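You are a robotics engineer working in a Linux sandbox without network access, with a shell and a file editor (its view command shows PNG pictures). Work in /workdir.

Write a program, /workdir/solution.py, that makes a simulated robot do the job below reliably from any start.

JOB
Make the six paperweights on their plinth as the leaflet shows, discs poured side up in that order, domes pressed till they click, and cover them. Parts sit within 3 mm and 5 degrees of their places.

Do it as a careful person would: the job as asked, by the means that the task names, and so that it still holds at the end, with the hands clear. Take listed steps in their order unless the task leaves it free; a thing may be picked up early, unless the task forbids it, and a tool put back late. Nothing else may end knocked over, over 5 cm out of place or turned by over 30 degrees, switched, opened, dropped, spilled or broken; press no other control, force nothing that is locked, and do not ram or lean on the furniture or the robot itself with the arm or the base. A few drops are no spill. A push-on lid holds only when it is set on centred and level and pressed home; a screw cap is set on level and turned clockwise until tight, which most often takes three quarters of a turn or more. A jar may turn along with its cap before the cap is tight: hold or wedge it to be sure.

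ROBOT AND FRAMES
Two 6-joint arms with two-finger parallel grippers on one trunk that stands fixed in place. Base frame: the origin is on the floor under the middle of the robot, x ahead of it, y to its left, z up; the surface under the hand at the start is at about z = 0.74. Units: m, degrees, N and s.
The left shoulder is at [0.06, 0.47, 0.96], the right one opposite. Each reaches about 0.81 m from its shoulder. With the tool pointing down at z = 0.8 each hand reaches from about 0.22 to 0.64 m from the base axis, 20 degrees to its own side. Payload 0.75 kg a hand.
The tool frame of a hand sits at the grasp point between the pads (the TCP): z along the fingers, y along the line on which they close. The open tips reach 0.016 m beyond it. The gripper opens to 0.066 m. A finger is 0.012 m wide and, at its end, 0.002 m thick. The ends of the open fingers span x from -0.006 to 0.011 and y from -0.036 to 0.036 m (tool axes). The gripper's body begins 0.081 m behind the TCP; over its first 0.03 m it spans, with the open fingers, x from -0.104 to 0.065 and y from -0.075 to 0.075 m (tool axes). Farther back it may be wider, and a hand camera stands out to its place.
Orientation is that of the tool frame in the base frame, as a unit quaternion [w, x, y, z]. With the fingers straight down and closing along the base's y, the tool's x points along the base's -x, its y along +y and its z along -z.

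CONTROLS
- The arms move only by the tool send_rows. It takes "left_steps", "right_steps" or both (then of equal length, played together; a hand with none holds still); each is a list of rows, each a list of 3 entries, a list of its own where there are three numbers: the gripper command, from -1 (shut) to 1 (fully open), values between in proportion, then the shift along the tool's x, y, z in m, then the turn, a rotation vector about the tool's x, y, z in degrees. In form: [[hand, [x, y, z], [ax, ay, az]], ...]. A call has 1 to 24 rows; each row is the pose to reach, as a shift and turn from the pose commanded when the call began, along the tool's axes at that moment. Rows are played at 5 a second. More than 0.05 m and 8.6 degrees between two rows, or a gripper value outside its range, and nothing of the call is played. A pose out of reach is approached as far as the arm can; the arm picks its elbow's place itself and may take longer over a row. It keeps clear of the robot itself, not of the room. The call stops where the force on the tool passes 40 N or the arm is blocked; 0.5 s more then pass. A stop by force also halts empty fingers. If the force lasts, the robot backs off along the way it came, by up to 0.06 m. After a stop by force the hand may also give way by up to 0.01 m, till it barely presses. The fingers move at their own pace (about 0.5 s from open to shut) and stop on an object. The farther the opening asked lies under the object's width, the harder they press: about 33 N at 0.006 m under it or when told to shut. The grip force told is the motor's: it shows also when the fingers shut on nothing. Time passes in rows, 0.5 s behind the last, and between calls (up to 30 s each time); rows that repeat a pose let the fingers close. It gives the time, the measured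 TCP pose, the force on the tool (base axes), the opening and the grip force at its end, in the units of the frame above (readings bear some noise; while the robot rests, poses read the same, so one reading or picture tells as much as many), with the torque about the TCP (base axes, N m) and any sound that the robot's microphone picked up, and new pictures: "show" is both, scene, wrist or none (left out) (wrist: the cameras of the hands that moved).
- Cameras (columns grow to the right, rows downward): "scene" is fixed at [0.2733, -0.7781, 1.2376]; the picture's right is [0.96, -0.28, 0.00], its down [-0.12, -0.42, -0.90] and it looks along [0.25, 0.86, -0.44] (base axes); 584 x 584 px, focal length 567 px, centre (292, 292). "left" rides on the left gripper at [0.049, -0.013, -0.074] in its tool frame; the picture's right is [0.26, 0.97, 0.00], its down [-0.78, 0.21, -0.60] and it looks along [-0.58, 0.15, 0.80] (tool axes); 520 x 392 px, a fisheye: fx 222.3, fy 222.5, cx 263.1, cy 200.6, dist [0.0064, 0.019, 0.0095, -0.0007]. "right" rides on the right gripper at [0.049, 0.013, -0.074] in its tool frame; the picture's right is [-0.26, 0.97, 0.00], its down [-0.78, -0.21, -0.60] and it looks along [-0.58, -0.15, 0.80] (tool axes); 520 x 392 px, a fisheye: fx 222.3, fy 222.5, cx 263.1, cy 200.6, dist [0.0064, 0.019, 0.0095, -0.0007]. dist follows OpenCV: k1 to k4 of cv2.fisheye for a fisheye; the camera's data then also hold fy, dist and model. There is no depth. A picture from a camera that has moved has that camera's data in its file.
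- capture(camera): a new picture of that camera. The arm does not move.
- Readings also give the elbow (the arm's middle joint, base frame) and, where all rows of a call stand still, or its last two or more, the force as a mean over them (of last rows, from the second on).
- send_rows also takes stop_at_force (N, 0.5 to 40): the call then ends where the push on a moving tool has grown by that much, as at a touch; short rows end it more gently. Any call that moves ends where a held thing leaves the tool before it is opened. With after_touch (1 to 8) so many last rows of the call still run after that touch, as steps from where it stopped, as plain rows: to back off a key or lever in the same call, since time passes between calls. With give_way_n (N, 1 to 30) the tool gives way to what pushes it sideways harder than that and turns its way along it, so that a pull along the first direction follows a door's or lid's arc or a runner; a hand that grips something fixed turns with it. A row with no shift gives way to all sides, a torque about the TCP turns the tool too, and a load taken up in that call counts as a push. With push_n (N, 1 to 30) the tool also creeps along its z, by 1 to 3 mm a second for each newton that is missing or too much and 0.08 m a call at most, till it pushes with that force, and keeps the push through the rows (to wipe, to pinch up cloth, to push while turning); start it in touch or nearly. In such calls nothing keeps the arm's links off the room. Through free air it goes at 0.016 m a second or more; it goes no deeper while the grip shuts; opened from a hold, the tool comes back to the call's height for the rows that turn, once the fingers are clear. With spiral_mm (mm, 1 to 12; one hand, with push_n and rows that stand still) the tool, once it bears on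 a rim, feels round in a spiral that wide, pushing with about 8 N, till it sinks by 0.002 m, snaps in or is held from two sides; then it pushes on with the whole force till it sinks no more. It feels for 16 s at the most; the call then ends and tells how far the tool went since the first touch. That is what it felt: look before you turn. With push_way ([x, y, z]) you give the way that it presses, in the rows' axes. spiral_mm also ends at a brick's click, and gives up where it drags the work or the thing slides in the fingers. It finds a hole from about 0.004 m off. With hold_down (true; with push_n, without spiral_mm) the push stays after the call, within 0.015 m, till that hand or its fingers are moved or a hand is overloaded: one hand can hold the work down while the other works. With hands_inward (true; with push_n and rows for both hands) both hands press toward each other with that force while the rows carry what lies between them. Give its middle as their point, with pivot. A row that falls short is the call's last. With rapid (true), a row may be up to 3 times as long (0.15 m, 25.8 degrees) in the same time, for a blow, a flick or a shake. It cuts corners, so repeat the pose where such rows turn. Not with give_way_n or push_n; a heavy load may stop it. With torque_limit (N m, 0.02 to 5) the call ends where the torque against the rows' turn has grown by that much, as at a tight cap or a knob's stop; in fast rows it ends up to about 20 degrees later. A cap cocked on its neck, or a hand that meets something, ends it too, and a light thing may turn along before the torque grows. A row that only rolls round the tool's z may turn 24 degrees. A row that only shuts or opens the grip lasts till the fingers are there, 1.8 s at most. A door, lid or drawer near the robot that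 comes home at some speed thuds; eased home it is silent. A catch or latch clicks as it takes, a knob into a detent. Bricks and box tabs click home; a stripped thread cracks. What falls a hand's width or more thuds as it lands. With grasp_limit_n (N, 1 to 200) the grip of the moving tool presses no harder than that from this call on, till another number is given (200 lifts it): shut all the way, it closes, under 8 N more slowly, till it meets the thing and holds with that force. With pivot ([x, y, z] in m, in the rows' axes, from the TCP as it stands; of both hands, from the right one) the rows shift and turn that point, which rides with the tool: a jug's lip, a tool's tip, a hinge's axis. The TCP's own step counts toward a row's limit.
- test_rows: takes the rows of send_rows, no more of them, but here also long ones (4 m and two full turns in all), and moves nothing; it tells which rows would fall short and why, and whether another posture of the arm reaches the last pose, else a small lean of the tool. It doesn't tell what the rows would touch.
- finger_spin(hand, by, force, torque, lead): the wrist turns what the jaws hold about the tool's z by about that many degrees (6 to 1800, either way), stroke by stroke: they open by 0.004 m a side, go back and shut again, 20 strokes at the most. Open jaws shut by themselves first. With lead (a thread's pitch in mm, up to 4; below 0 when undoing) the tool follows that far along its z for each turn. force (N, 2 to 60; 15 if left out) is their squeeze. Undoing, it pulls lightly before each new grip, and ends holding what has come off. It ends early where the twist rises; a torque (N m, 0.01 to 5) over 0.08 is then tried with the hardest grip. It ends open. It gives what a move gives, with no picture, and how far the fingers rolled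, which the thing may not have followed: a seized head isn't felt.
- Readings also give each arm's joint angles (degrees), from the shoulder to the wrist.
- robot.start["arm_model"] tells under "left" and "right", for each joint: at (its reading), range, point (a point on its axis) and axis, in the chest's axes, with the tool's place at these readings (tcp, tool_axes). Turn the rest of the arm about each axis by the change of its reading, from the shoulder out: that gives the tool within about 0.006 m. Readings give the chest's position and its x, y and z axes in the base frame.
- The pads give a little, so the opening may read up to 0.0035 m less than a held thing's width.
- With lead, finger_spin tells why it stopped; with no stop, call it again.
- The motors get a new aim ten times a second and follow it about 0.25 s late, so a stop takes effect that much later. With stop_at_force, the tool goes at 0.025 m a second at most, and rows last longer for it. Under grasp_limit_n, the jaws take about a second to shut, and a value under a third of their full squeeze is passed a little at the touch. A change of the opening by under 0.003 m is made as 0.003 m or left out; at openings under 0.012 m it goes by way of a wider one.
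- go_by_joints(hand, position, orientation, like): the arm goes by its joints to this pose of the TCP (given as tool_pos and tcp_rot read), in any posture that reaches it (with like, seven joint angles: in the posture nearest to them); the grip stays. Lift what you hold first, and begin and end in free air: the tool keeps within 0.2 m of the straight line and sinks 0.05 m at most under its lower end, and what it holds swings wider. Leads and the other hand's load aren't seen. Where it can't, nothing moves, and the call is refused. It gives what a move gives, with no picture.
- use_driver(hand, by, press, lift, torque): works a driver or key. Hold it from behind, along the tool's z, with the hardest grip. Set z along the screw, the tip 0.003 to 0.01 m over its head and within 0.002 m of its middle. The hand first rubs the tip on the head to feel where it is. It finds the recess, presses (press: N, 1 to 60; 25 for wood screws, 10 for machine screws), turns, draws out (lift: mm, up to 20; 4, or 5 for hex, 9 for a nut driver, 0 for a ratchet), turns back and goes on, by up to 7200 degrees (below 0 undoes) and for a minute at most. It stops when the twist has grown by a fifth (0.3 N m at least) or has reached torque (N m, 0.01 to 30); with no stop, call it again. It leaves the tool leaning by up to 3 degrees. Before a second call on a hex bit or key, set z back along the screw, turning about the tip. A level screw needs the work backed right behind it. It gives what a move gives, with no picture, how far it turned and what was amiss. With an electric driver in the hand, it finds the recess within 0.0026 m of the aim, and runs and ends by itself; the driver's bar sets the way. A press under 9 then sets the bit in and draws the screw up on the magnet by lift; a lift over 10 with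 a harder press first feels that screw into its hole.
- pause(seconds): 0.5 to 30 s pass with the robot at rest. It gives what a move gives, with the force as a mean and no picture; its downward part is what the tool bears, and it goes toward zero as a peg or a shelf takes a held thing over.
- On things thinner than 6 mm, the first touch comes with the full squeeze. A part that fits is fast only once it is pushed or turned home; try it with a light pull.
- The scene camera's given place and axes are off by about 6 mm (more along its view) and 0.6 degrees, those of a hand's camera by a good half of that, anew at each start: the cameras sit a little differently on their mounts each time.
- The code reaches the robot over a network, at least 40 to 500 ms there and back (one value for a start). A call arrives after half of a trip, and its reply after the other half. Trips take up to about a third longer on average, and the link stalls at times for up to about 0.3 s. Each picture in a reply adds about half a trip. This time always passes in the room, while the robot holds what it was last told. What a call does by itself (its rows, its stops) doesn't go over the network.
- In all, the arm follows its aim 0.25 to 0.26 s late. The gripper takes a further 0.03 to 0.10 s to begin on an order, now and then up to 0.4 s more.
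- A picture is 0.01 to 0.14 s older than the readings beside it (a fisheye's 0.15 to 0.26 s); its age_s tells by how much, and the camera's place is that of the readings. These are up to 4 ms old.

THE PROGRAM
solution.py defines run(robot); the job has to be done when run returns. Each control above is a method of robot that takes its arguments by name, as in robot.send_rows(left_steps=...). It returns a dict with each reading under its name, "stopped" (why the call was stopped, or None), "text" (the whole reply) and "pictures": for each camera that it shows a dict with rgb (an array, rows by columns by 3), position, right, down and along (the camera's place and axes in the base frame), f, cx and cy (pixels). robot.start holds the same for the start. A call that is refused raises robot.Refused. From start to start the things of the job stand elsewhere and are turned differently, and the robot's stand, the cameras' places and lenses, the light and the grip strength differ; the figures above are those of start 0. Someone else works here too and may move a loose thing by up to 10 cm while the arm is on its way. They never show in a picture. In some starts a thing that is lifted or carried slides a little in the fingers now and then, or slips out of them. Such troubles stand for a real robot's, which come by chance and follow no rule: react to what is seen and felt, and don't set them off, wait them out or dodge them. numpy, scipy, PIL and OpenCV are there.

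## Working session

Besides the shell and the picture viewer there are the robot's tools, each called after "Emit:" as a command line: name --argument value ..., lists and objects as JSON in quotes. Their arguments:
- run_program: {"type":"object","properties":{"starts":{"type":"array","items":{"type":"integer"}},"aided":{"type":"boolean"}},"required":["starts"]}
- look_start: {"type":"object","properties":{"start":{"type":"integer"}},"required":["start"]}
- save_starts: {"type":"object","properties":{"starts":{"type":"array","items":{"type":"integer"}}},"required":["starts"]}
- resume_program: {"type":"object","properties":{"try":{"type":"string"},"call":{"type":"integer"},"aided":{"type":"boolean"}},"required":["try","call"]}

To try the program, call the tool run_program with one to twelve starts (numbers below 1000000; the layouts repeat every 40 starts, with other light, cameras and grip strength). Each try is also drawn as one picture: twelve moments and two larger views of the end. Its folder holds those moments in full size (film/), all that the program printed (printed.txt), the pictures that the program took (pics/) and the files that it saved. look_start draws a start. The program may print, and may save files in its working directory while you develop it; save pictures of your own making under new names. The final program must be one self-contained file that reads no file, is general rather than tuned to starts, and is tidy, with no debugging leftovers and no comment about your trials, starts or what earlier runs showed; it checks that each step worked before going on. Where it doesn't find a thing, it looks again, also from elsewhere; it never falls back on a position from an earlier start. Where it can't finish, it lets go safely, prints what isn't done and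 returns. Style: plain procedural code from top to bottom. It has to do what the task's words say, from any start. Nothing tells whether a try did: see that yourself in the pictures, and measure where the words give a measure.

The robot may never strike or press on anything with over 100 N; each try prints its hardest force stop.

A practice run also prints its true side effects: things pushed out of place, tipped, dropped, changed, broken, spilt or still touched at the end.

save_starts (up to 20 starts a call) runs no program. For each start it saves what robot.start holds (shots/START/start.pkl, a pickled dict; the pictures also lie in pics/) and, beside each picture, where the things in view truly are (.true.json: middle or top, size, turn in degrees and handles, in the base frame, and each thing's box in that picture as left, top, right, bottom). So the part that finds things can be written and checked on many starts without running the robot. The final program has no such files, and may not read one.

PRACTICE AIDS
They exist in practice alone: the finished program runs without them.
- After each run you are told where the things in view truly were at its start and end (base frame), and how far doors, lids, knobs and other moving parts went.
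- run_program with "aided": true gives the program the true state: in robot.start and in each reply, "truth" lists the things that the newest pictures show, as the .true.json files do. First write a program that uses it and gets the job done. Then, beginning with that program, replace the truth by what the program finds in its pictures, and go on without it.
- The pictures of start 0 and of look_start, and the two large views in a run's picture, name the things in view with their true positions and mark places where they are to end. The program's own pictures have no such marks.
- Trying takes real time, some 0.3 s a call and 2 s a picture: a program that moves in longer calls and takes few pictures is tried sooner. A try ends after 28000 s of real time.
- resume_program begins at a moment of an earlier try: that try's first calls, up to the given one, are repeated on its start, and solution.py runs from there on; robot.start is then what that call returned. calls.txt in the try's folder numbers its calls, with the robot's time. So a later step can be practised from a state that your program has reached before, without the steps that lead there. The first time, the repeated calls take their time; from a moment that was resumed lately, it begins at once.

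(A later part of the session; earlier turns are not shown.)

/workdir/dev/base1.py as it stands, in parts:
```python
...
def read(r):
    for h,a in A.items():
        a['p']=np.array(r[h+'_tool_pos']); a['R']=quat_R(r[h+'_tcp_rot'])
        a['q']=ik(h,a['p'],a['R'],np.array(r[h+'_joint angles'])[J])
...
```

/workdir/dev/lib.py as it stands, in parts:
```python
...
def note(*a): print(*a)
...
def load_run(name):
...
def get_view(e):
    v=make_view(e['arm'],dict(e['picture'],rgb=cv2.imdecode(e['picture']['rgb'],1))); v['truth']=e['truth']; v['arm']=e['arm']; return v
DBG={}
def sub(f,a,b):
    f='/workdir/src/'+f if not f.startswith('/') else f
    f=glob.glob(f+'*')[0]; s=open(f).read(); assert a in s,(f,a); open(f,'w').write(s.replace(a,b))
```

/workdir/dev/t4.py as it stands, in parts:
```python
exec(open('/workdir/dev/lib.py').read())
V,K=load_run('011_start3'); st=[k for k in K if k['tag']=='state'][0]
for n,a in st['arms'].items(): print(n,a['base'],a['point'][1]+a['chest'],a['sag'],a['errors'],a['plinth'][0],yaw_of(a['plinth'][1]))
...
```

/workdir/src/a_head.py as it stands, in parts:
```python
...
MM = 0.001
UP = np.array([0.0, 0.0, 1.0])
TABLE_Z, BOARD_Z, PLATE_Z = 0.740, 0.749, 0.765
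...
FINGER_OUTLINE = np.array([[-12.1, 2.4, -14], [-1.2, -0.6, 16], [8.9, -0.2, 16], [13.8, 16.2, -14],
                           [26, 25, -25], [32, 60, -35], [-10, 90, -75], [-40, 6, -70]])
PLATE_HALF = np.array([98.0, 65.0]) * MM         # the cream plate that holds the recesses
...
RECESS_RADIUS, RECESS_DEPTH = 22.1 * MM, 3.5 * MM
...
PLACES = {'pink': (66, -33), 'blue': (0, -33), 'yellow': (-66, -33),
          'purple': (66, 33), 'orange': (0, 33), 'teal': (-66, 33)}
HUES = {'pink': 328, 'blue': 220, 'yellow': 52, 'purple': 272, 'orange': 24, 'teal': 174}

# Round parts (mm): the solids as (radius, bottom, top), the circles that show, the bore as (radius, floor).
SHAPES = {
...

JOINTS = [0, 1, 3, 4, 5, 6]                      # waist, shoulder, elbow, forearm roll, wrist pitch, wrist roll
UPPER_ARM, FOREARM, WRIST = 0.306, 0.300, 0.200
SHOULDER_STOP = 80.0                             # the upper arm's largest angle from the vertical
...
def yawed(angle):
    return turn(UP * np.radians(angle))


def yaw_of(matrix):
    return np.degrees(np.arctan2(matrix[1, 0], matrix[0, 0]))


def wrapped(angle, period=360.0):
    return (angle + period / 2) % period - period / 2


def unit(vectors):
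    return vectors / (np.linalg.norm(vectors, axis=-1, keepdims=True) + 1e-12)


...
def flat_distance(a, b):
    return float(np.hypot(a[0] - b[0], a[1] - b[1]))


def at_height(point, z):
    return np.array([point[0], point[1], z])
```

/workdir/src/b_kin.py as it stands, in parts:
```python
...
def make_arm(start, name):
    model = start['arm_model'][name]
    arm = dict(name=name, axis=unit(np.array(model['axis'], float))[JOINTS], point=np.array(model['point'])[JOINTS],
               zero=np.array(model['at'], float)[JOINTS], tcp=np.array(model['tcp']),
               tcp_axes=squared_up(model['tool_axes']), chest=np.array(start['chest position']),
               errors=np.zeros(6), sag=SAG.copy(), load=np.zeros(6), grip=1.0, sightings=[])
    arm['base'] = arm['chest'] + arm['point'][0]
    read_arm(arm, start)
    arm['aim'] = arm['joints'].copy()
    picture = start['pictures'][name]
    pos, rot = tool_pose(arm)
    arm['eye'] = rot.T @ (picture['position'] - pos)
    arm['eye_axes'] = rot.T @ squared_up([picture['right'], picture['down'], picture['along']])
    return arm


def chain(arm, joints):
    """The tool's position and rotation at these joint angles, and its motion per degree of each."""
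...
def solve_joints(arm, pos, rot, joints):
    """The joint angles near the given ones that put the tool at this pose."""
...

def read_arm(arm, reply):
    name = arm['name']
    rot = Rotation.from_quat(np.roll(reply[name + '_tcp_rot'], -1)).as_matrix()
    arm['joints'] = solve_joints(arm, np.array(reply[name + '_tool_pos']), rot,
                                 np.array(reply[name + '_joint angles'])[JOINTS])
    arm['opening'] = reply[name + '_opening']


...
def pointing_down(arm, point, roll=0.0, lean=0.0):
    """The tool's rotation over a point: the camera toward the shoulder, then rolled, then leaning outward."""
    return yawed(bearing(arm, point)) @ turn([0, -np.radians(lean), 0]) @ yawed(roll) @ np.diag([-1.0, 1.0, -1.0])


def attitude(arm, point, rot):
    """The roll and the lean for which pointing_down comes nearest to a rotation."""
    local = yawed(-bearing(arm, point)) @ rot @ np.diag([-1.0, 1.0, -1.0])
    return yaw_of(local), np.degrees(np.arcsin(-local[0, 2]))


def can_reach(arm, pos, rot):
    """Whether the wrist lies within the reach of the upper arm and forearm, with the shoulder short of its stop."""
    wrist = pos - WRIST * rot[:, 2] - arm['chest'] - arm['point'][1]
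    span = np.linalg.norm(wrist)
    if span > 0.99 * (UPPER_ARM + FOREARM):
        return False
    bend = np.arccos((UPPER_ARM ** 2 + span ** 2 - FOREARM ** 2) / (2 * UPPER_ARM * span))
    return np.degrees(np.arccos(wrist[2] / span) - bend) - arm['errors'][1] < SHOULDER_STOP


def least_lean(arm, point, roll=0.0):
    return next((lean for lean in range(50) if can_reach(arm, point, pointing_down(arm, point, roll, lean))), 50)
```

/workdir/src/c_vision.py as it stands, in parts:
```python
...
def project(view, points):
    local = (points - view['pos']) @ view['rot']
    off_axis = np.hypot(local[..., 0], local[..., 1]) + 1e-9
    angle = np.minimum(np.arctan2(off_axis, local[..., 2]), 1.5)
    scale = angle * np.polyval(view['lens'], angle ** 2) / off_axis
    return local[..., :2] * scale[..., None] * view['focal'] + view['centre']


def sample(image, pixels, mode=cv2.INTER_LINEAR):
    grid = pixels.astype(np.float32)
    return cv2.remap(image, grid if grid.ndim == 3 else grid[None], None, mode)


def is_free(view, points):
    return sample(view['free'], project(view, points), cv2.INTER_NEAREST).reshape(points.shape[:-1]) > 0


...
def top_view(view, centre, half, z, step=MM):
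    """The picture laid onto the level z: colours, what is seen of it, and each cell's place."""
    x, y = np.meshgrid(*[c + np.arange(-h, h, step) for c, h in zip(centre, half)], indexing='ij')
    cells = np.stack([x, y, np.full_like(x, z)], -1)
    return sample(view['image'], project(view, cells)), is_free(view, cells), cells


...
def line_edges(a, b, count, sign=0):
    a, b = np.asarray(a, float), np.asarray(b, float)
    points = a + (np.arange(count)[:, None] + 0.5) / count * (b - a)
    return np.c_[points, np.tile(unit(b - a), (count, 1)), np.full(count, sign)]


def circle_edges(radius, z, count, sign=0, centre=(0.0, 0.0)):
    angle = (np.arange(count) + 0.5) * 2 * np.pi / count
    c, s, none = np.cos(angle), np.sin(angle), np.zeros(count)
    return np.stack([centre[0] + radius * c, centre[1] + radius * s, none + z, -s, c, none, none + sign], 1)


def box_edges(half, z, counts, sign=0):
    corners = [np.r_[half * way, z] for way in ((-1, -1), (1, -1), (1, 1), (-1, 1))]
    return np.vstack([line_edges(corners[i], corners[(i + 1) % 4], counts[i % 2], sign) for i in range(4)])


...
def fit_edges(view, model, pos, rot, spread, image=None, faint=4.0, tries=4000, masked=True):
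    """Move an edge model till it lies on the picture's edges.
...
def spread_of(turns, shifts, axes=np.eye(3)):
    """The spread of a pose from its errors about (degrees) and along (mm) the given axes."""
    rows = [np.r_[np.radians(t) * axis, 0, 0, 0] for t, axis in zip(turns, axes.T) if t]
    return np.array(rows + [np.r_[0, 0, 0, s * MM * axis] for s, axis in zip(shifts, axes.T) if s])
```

View /workdir/v/a.png

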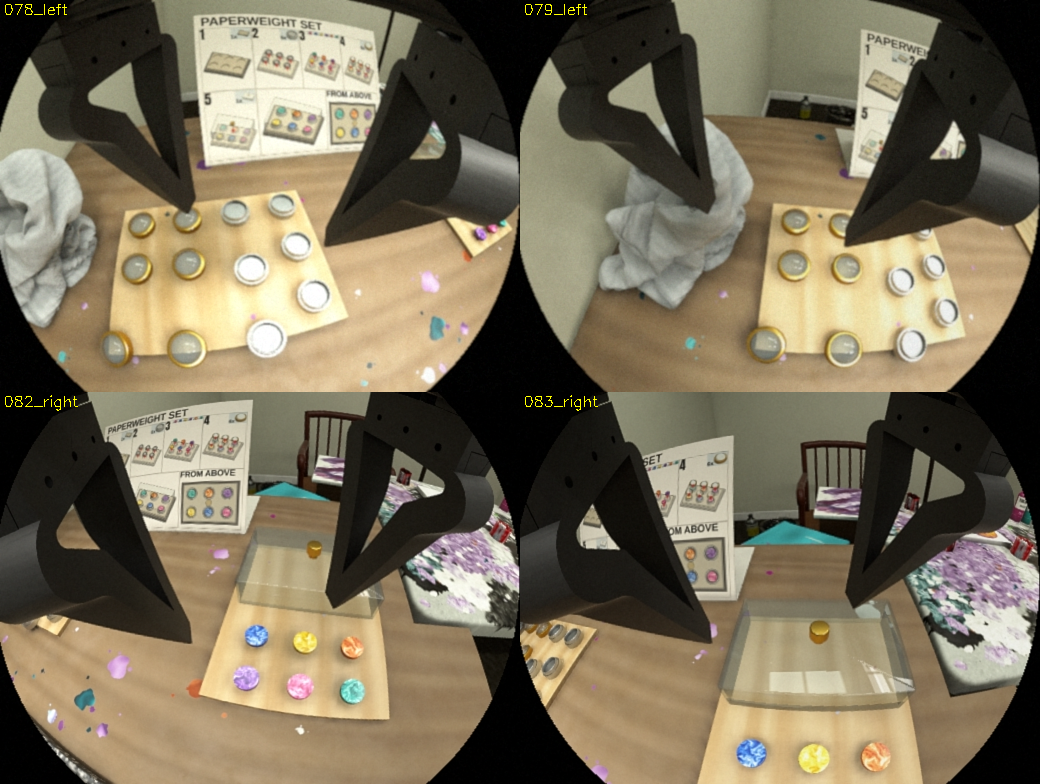

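```bash
cd /workdir && cat > src/d_plinth.py <<'E'

# ---------------------------------------------------------------- edge models

def crosses_cylinder(points, eye, radius, low, high):
    """Whether the lines from the points to the eye pass through an upright cylinder about the origin."""
    way = eye - points
    rise = np.maximum(way[:, 2], 1e-6)
    first, last = np.maximum((low - points[:, 2]) / rise, 0), np.minimum((high - points[:, 2]) / rise, 1)
    nearest = -(points[:, :2] * way[:, :2]).sum(1) / ((way[:, :2] ** 2).sum(1) + 1e-12)
    closest = points[:, :2] + np.clip(nearest, first, last)[:, None] * way[:, :2]
    return (last > first) & (np.linalg.norm(closest, axis=1) < radius)


def in_sight(view, points, others):
    """Which points are not hidden by the given parts."""
    clear = np.ones(len(points), bool)
    for other in others:
        for radius, low, high in np.array(SHAPES[other['kind']]['hull']) * MM:
            clear &= ~crosses_cylinder((points - other['pos']) @ other['rot'], (view['pos'] - other['pos']) @ other['rot'],
                                       radius + 0.6 * MM, low, high + 0.3 * MM)
    return clear


def part_edges(kind, eye, count=44):
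    """The circles and flanks of a round part that face an eye, all from the middle of its underside."""
    shape = SHAPES[kind]
    edges = [circle_edges(r * MM, z * MM, count) for r, z in shape['circles']]
    for radius, low, high in np.array(shape['solids']) * MM:
        if np.hypot(*eye[:2]) > 1.5 * radius:
            for way in (-1, 1):
                angle = np.arctan2(eye[1], eye[0]) + way * np.arccos(radius / np.hypot(*eye[:2]))
                x, y = radius * np.cos(angle), radius * np.sin(angle)
                edges.append(line_edges([x, y, low], [x, y, high], count // 14))
    edges = np.vstack(edges)
    points, hidden = edges[:, :3], np.zeros(len(edges), bool)
    for radius, low, high in np.array(shape['solids']) * MM:
        hidden |= crosses_cylinder(points, eye, radius - 0.03 * MM, low, high - 0.03 * MM)
    if 'bore' in shape:
        mouth = points + (eye - points) * ((high - points[:, 2]) / (eye[2] - points[:, 2]))[:, None]
        inside = np.hypot(*points[:, :2].T) < (shape['bore'] + 0.1) * MM
        hidden[inside] = np.hypot(*mouth[inside, :2].T) > (shape['bore'] + 0.01) * MM
    return edges[~hidden]


def fit_part(view, kind, pos, rot, spread, others=(), above=-1.0, tries=6000):
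    """Fit a round part, less what other parts hide and what lies under a height on it."""
    def model(place, axes):
        edges = part_edges(kind, (view['pos'] - place) @ axes)
        return edges[in_sight(view, edges[:, :3] @ axes.T + place, others) & (edges[:, 2] > above)]
    return dict(fit_edges(view, model, pos, rot, spread, faint=4.0, tries=tries), kind=kind)


def slot_centre(colour):
    return np.r_[PLACES[colour], 0] * MM


def parts_on(pos, rot, made):
    """The parts that stand on the plinth; made holds, by colour, each one's kind and its foot on the plinth."""
    return [dict(kind=kind, colour=colour, pos=pos + rot @ foot, rot=rot)
            for colour, stack in made.items() for kind, foot in stack.items()]


def fit_plinth(view, pos, rot, spread, made, others=()):
    """Fit the plate's edge, the rims of the recesses and the settings or domes that stand in them."""
    flat = np.vstack([box_edges(PLATE_HALF, 0, (44, 30), 1)]
                     + [circle_edges(RECESS_RADIUS, 0, 24, -1, slot_centre(c)) for c in PLACES if c not in made])

    def model(place, axes):
        standing = parts_on(place, axes, made)
        edges = [flat[in_sight(view, flat[:, :3] @ axes.T + place, standing)]]
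        for colour, stack in made.items():
            kind = 'dome' if 'dome' in stack else 'filled' if 'disc' in stack else 'setting'
            foot = stack.get('dome', stack['setting'])
            own = part_edges(kind, (view['pos'] - place) @ axes - foot, 20) + np.r_[foot, 0, 0, 0, 0]
            around = [part for part in standing if part['colour'] != colour]
            edges.append(own[in_sight(view, own[:, :3] @ axes.T + place, around) & (own[:, 2] > 0)])
        edges = np.vstack(edges)
        return edges[in_sight(view, edges[:, :3] @ axes.T + place, others)]
    return fit_edges(view, model, pos, rot, spread, view['image'].min(2), faint=5.0, tries=16000)


# ---------------------------------------------------------------- finding the plinth

def sight_axes(view, point):
    """Axes whose z runs from the camera to a point."""
    along = unit(point - view['pos'])
    across = unit(np.cross(view['rot'][:, 1], along))
    return np.stack([across, np.cross(along, across), along], 1)


def facing(rot, yaw):
    """Of the two turns in which the plinth looks the same, the one nearer to a yaw."""
    return rot if abs(wrapped(yaw_of(rot) - yaw)) <= 90 else rot @ yawed(180)


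def search_plinth(view, last_yaw, made):
    """Look all over the table's middle for a bright plate with a darker border; gives the best fit, or None."""
    step = 3 * MM
    colours, seen, cells = top_view(view, (0.46, 0.02), (0.32, 0.3), PLATE_Z, step)
    pale, seen = colours.min(2) * seen, seen.astype(np.float32)
    grid = np.stack(np.meshgrid(*[np.arange(-48, 49) * step] * 2, indexing='ij'), -1)
    guesses = []
    for yaw in range(0, 180, 5):
        beyond = (np.abs(grid @ yawed(yaw)[:2, :2]) - PLATE_HALF).max(2)
        means = []
        for zone in ((beyond < -4 * MM) & (beyond > -25 * MM), (beyond > 3 * MM) & (beyond < 14 * MM)):
            kernel = zone.astype(np.float32) / zone.sum()
            share = cv2.filter2D(seen, -1, kernel, borderType=cv2.BORDER_CONSTANT)
            means.append(cv2.filter2D(pale, -1, kernel, borderType=cv2.BORDER_CONSTANT) / (share + 1e-3))
        score = (means[0] - means[1]) * np.minimum(share, 0.7)
        spot = np.unravel_index(score.argmax(), score.shape)
        guesses.append((score[spot], yaw, cells[spot]))
    tried, fits = [], []
    for _, yaw, pos in sorted(guesses, key=lambda guess: -guess[0]):
        if len(tried) < 4 and all(flat_distance(pos, p) > 0.02 or abs(wrapped(yaw - y, 180)) > 12 for p, y in tried):
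            tried.append((pos, yaw))
            spread = np.vstack([spread_of([4, 4, 4], [0, 0, 0]), spread_of([0, 0, 0], [5, 5, 16], sight_axes(view, pos))])
            fits.append(fit_plinth(view, pos, facing(yawed(yaw), last_yaw), spread, made))
    best = max(fits, key=lambda fit: fit['quality'] * np.sqrt(fit['count']))
    note('search', [(f['quality'], f['count']) for f in fits])  #DBG
    return best if best['quality'] > 0.4 and best['count'] > 90 else None


# ---------------------------------------------------------------- calibration

def calibrate_eye(arm, views):
    """Find where the camera sits on the hand, from the outline of the open fingers."""
    corners = FINGER_OUTLINE[:4] * MM + [0, views[0]['opening'] / 2, 0]
    edges = np.vstack([line_edges(corners[i] * [1, side, 1], corners[i + 1] * [1, side, 1], count, side)
                       for side in (-1, 1) for i, count in enumerate((14, 8, 14))])
    view = views[0]
    fit = fit_edges(view, lambda pos, rot: edges, view['tool_pos'], view['tool_rot'],
                    spread_of([0.15, 0.15, 0.15], [3.5, 3.5, 3.5]), np.max([v['image'] for v in views], 0),
                    faint=10.0, tries=30000, masked=False)
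    note('eye', arm['name'], fit['quality'], view['tool_rot'].T @ (fit['pos'] - view['tool_pos']) / MM)  #DBG
    if fit['quality'] > 0.45:
        arm['eye'] = view['tool_rot'].T @ (view['pos'] - fit['pos'])
    return fit['quality'] > 0.45


def record_sighting(arm, view, fit, stand):
    """Keep where the plate's corners lay for the camera; stand tells apart the plinth's places."""
    corners = np.array([[x * PLATE_HALF[0], y * PLATE_HALF[1], 0] for x in (-1, 1) for y in (-1, 1)]) * 0.7
    arm['sightings'].append(dict(joints=view['joints'], stand=stand, corners=corners,
                                 seen=(corners @ fit['rot'].T + fit['pos'] - view['pos']) @ view['rot'],
                                 pose=np.r_[fit['pos'][:2] / MM, yaw_of(fit['rot'])]))


def calibrate_joints(arm):
    """Find the joints' errors that make all sightings agree on a level plate; gives its latest pose."""
    stands = {s['stand']: s['pose'] for s in arm['sightings']}

    def misses(x):
        poses = dict(zip(stands, x[5:].reshape(-1, 3)))
        out = [x[:5] / 3.0]
        for s in arm['sightings']:
            pos, rot, _ = chain(arm, s['joints'] + np.r_[0, x[:5]])
            plate = s['corners'] @ yawed(poses[s['stand']][2]).T + np.r_[poses[s['stand']][:2] * MM, PLATE_Z]
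            out.append(((s['seen'] @ arm['eye_axes'].T + arm['eye']) @ rot.T + pos - plate).ravel() / (2 * MM))
        return np.concatenate(out)
    answer = least_squares(misses, np.r_[arm['errors'][1:], np.ravel(list(stands.values()))], loss='soft_l1')
    x = answer.x
    note('joints', arm['name'], x[:5], x[-3:], 'rms', np.sqrt((answer.fun[5:].reshape(-1, 12) ** 2).mean(1)) * 2)  #DBG
    arm['errors'] = np.r_[0, x[:5]]
    return np.r_[x[-3:-1] * MM, PLATE_Z], yawed(x[-1])
E
cat > src/e_parts.py <<'E'


# ---------------------------------------------------------------- finding the round parts

def colours_at(view, fit, radius, z, near_side=False):
    """The colours on a circle of a fitted part, as far as they are in view."""
    ring = circle_edges(radius * MM, z * MM, 36)[:, :3] @ fit['rot'].T
    keep = is_free(view, ring + fit['pos'])
    if near_side:
        keep &= unit(at_height(view['pos'] - fit['pos'], 0)) @ ring.T > 0.3 * radius * MM
    return sample(view['image'], project(view, ring + fit['pos']))[0][keep]


def warmth(colours):
    """About 0 for steel, 0.4 for wood and 1 for brass."""
    return np.log((colours[..., 0] + 8) / (colours[..., 2] + 8))


def name_part(view, fit):
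    """What a fitted round thing is, by its colours: a setting, a dome, a disc's colour, or None."""
    if fit['kind'] == 'disc':
        colours = np.vstack([colours_at(view, fit, r, 7) for r in (5, 9, 12.5)] + [colours_at(view, fit, 15, 4.5, True)])
        if len(colours) < 40:
            return None
        hue, saturation, _ = cv2.cvtColor(np.clip(colours[None], 0, 255) / 255, cv2.COLOR_RGB2HSV)[0].T
        vivid = saturation >= np.percentile(saturation, 70)
        mean = (saturation * np.exp(1j * np.radians(hue)))[vivid].mean()
        fit['tone'] = (np.degrees(np.angle(mean)) % 360, abs(mean))  #DBG
        return min(HUES, key=lambda c: abs(wrapped(np.degrees(np.angle(mean)) - HUES[c]))) if abs(mean) > 0.2 else None
    ring = np.vstack([colours_at(view, fit, 20, 11.5), colours_at(view, fit, 21.3, 8, True)])
    middle = np.vstack([colours_at(view, fit, r, 15) for r in (7, 13)])
    if min(len(ring), len(middle)) < 16:
        return None
    fit['tone'] = (np.percentile(warmth(ring), 70), np.median(warmth(middle)))  #DBG
    if np.percentile(warmth(ring), 70) > 0.68:
        return 'dome'
    return 'setting' if np.median(warmth(middle)) < 0.27 else None


def round_spots(view, centre, half, kind):
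    """The places in an area about which edges run in circles of a part's size, the clearest first."""
    step, (inner, outer) = 1.25 * MM, (13.5, 16.5) if kind == 'disc' else (15.5, 22)
    colours, seen, cells = top_view(view, centre, half, 0.762, step)
    colours = cv2.GaussianBlur(colours, (0, 0), 0.8)
    slope = cv2.Sobel(colours, -1, 0, 1) / 8 + 1j * cv2.Sobel(colours, -1, 1, 0) / 8
    doubled = (slope ** 2).mean(2) / ((np.abs(slope) ** 2).mean(2) + 6) * seen
    grid = np.add.outer(np.arange(-20, 21), 1j * np.arange(-20, 21)) * step / MM
    ring = (np.abs(grid) >= inner) & (np.abs(grid) <= outer)
    kernel = ring * np.exp(2j * np.angle(grid)) / ring.sum()
    score = sum(cv2.filter2D(np.float32(part(doubled)), -1, np.float32(part(kernel))) for part in (np.real, np.imag))
    peaks = (score == ndimage.maximum_filter(score, 25)) & (score > 0.22)
    order = np.argsort(-score[peaks])[:20]
    return [at_height(cell, 0.756 if kind == 'disc' else BOARD_Z) for cell in cells[peaks][order]]


def measure_part(view, kind, pos, shift, depth=3.0, tries=6000):
    """Fit and name a part that lies about a place, level if that explains the picture, or else tilted."""
    along = unit(pos - view['pos'])
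    place = np.vstack([spread_of([0, 0, 0], [shift, shift, 0]), np.r_[0, 0, 0, along / abs(along[2]) * depth * MM]])
    level, tilted = [fit_part(view, kind, pos, np.eye(3), np.vstack([spread_of([tilt, tilt, 0], [0, 0, 0]), place]), tries=count)
                     for tilt, count in ((1, tries), (12, 2 * tries))]
    fit = tilted if tilted['quality'] > level['quality'] + 0.05 else level
    return dict(fit, name=name_part(view, fit))


def tilt_of(rot):
    return float(np.degrees(np.arccos(np.clip(rot[2, 2], -1, 1))))


def is_clear(fit):
    """Whether a fit shows a part of its kind clearly enough to believe it."""
    named = fit['name'] in HUES if fit['kind'] == 'disc' else fit['name'] == fit['kind']
    return named and fit['count'] > 30 and fit['quality'] > CLEAR[fit['kind']]


def find_parts(view, centre, half, kind):
    """The parts of a kind that a picture shows in an area, and the places of all round things there."""
    spots = round_spots(view, centre, half, kind)
    fits = [measure_part(view, kind, pos, 2.5, tries=3000) for pos in spots]
    DBG['cands'] = fits  #DBG
    return [fit for fit in fits if is_clear(fit)], [fit['pos'] for fit in fits if fit['name'] and fit['quality'] > 0.3]
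E
python3 - <<'E'
exec(open('/workdir/dev/lib.py').read())
s=open('/workdir/src/a_head.py').read()
a=s.index("# Round parts (mm)"); b=s.index("JOINTS = ")
s=s[:a]+'''# Round parts (mm): solids and hulls as (radius, bottom, top), and the circles that show as (radius, height).
SETTING_BODY = [(21, 0, 12), (18, 12, 18)]
SETTING_RIMS = [(21, 0), (21, 12), (18, 12), (18, 18), (16.2, 18)]
SHAPES = {
    'setting': dict(solids=SETTING_BODY, hull=SETTING_BODY, circles=SETTING_RIMS + [(16.2, 10)], bore=16.2),
    'filled': dict(solids=SETTING_BODY, hull=SETTING_BODY, circles=SETTING_RIMS, bore=16.2),
    'dome': dict(solids=[(21.75, 0, 11)], hull=[(21.75, 0, 11), (16, 11, 17), (10, 17, 22)],
                 circles=[(21.75, 0), (21.75, 11), (17.6, 11.4)]),
    'disc': dict(solids=[(15, 0, 7)], hull=[(15, 0, 7)], circles=[(15, 0), (15, 7)]),
}
CLEAR = {'setting': 0.38, 'dome': 0.4, 'disc': 0.5}           # how well a part's edges show, at the least
TIP_HEIGHT = {'setting': 6 * MM, 'dome': 2.5 * MM, 'disc': 3.5 * MM}   # of the fingertips over its underside
SEAT_HEIGHT = {'setting': 0.0, 'disc': 10 * MM, 'dome': 12 * MM}       # over the floor of the recess
MOUTH_HEIGHT = {'setting': RECESS_DEPTH, 'disc': 18 * MM, 'dome': 18 * MM}   # where it would catch

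'''+s[b:]
open('/workdir/src/a_head.py','w').write(s)
sub('b_kin','''def attitude(arm''','''def gripping(arm, point, roll=0.0, lean=0.0):
    """Like pointing_down, but leaning about the line on which the fingers close, so that this stays level."""
    return yawed(roll) @ pointing_down(arm, point, 0.0, lean)


def attitude(arm''')
s=open('/workdir/src/b_kin.py').read()
a=s.index("def can_reach"); b=s.index("def least_lean")
s=s[:a]+'''def can_reach(arm, pos, rot, pitch=-90.0):
    """Whether the arm reaches a pose with the shoulder short of its stop and the wrist pitched down so far."""
    wrist = pos - WRIST * rot[:, 2] - arm['chest'] - arm['point'][1]
    span = np.linalg.norm(wrist)
    if span > 0.99 * (UPPER_ARM + FOREARM):
        return False
    shoulder = np.arccos(wrist[2] / span) - np.arccos((UPPER_ARM ** 2 + span ** 2 - FOREARM ** 2) / (2 * UPPER_ARM * span))
    outward = unit(at_height(wrist, 0))
    forearm = unit(wrist - UPPER_ARM * (np.sin(shoulder) * outward + np.cos(shoulder) * UP))
    under = np.cross(np.cross(UP, outward), forearm)
    return np.degrees(shoulder) - arm['errors'][1] < SHOULDER_STOP and under @ rot[:, 2] >= np.sin(np.radians(pitch))


'''+s[b:]
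s=s.replace('''def read_arm(''','''def solve_point(arm, point, to, joints):
    """The joint angles that take a point of the tool to a place by the waist, shoulder and wrist pitch alone."""
    joints, used = joints.copy(), [0, 1, 4]
    for _ in range(6):
        pos, rot, jacobian = chain(arm, joints)
        moves = jacobian[:3] + np.cross(jacobian[3:].T, rot @ point).T
        joints[used] += np.linalg.solve(moves[:, used], to - pos - rot @ point)
    return joints


def read_arm(''')
s=s.replace("grip=1.0, sightings=[])","grip=1.0, held=None, sightings=[])")
open('/workdir/src/b_kin.py','w').write(s)
V,K=load_run('011_start3'); S=[k['n'] for k in K if k['tag']=='survey']
E
cat > dev/t3.py <<'E'
exec(open('/workdir/dev/lib.py').read())
V,K=load_run('011_start3'); S=[k['n'] for k in K if k['tag']=='survey']
ims=[]
for n,kind in ((S[0],'setting'),(S[0],'dome'),(S[1],'dome'),(S[2],'disc')):
    v=get_view(V[n]); left=v['arm']['name']=='left'; DBG['cands']=[]; t=time.time()
    F,_=find_parts(v,(0.57,0.3 if left else -0.26),(0.22,0.22),kind); print(kind,time.time()-t,len(F))
    for f in DBG['cands']:
        t=min(v['truth'],key=lambda t:flat_distance(t['centre'],f['pos']))
        if f['quality']>0.33: print(f['kind'],f['name'],(f['pos']*1e3).round(),'q %.2f'%f['quality'],f['count'],'tilt %.0f'%tilt_of(f['rot']),'|',t['name'][:12],round(flat_distance(t['centre'],f['pos'])*1e3),t['tilt'])
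a=v['arm']
for r in (0.35,0.45,0.55):
  for lean in (0,10,20):
    p=a['base']*[1,1,0]+[r,0,0.775]; R=gripping(a,p,0,lean)
    print(r,lean,solve_joints(a,p,R,a['joints'])[4].round(), max(q for q in range(-90,90) if can_reach(a,p,R,q)))
E
python3 dev/t3.py
```

```text
setting 1.541412591934204 6
setting dome [615. 384. 747.] q 0.51 196 tilt 0 | glass dome 96 20
setting dome [686. 386. 744.] q 0.47 194 tilt 1 | metal settin 163 0
setting dome [617. 313. 747.] q 0.48 199 tilt 0 | metal settin 96 0
setting setting [513. 234. 747.] q 0.44 202 tilt 0 | metal settin 15 0
setting dome [514. 322. 753.] q 0.50 203 tilt 20 | glass dome 17 0
setting setting [515. 396. 749.] q 0.33 199 tilt 0 | glass dome 6 20
setting setting [551. 169. 747.] q 0.45 202 tilt 0 | metal settin 17 0
setting setting [599. 236. 746.] q 0.46 205 tilt 1 | metal settin 19 0
setting setting [695. 172. 744.] q 0.51 195 tilt 0 | metal settin 20 0
setting setting [623. 170. 745.] q 0.50 196 tilt 0 | metal settin 19 0
setting setting [690. 244. 747.] q 0.49 194 tilt 2 | metal settin 22 0
setting dome [679. 316. 749.] q 0.37 164 tilt 0 | metal settin 94 0
dome 0.9632949829101562 5
dome dome [612. 381. 748.] q 0.49 115 tilt 1 | glass dome 93 20
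dome dome [688. 387. 744.] q 0.54 116 tilt 0 | metal settin 164 0
dome dome [620. 314. 743.] q 0.59 114 tilt 1 | metal settin 98 0
dome setting [514. 233. 744.] q 0.69 107 tilt 0 | metal settin 15 0
dome dome [514. 321. 745.] q 0.54 112 tilt 1 | glass dome 16 0
dome setting [514. 398. 750.] q 0.34 114 tilt 0 | glass dome 7 20
dome setting [549. 170. 748.] q 0.50 114 tilt 17 | metal settin 19 0
dome setting [596. 238. 749.] q 0.42 114 tilt 0 | metal settin 22 0
dome setting [694. 172. 750.] q 0.54 115 tilt 6 | metal settin 21 0
dome setting [617. 175. 751.] q 0.47 115 tilt 1 | metal settin 24 0
dome setting [683. 245. 752.] q 0.46 115 tilt 0 | metal settin 25 0
dome dome [682. 313. 748.] q 0.46 95 tilt 0 | metal settin 90 0
dome 0.7444751262664795 6
dome dome [513. 321. 747.] q 0.54 113 tilt 9 | glass dome 16 0
dome dome [621. 313. 743.] q 0.53 115 tilt 0 | metal settin 97 0
dome dome [686. 388. 750.] q 0.52 115 tilt 0 | metal settin 164 0
dome dome [617. 386. 744.] q 0.56 114 tilt 1 | glass dome 98 20
dome setting [514. 235. 750.] q 0.49 114 tilt 1 | metal settin 16 0
dome setting [602. 234. 748.] q 0.56 115 tilt 6 | metal settin 16 0
dome dome [511. 410. 745.] q 0.49 114 tilt 19 | glass dome 19 20
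dome setting [552. 170. 749.] q 0.48 115 tilt 1 | metal settin 18 0
dome setting [624. 170. 749.] q 0.57 115 tilt 6 | metal settin 18 0
dome dome [680. 323. 749.] q 0.42 67 tilt 14 | metal settin 100 0
disc 0.6079761981964111 6
disc yellow [ 599. -291.  755.] q 0.66 71 tilt 1 | yellow poure 5 0
disc blue [ 600. -228.  754.] q 0.75 72 tilt 1 | blue poured  5 0
disc teal [ 542. -353.  753.] q 0.73 72 tilt 0 | teal poured  4 0
disc pink [ 542. -291.  754.] q 0.63 70 tilt 1 | pink poured  4 0
disc pink [ 747. -135.  754.] q 0.43 72 tilt 1 | clear cover 162 0
disc purple [ 541. -228.  755.] q 0.71 71 tilt 7 | purple poure 5 0
disc orange [ 600. -353.  754.] q 0.67 72 tilt 0 | orange poure 5 0
disc purple [508. -57. 756.] q 0.43 71 tilt 0 | purple poure 179 0
disc None [ 733. -472.  756.] q 0.50 72 tilt 14 | orange poure 177 0
disc yellow [ 659. -471.  756.] q 0.44 72 tilt 15 | orange poure 130 0
disc orange [ 781. -298.  756.] q 0.37 72 tilt 0 | clear cover 58 0
disc yellow [ 664. -201.  756.] q 0.41 72 tilt 0 | blue poured  73 0
0.35 0 37.0 36
0.35 10 23.0 22
0.35 20 7.0 7
0.45 0 49.0 49
0.45 10 34.0 34
0.45 20 19.0 18
0.55 0 67.0 66
0.55 10 49.0 49
0.55 20 33.0 32
```

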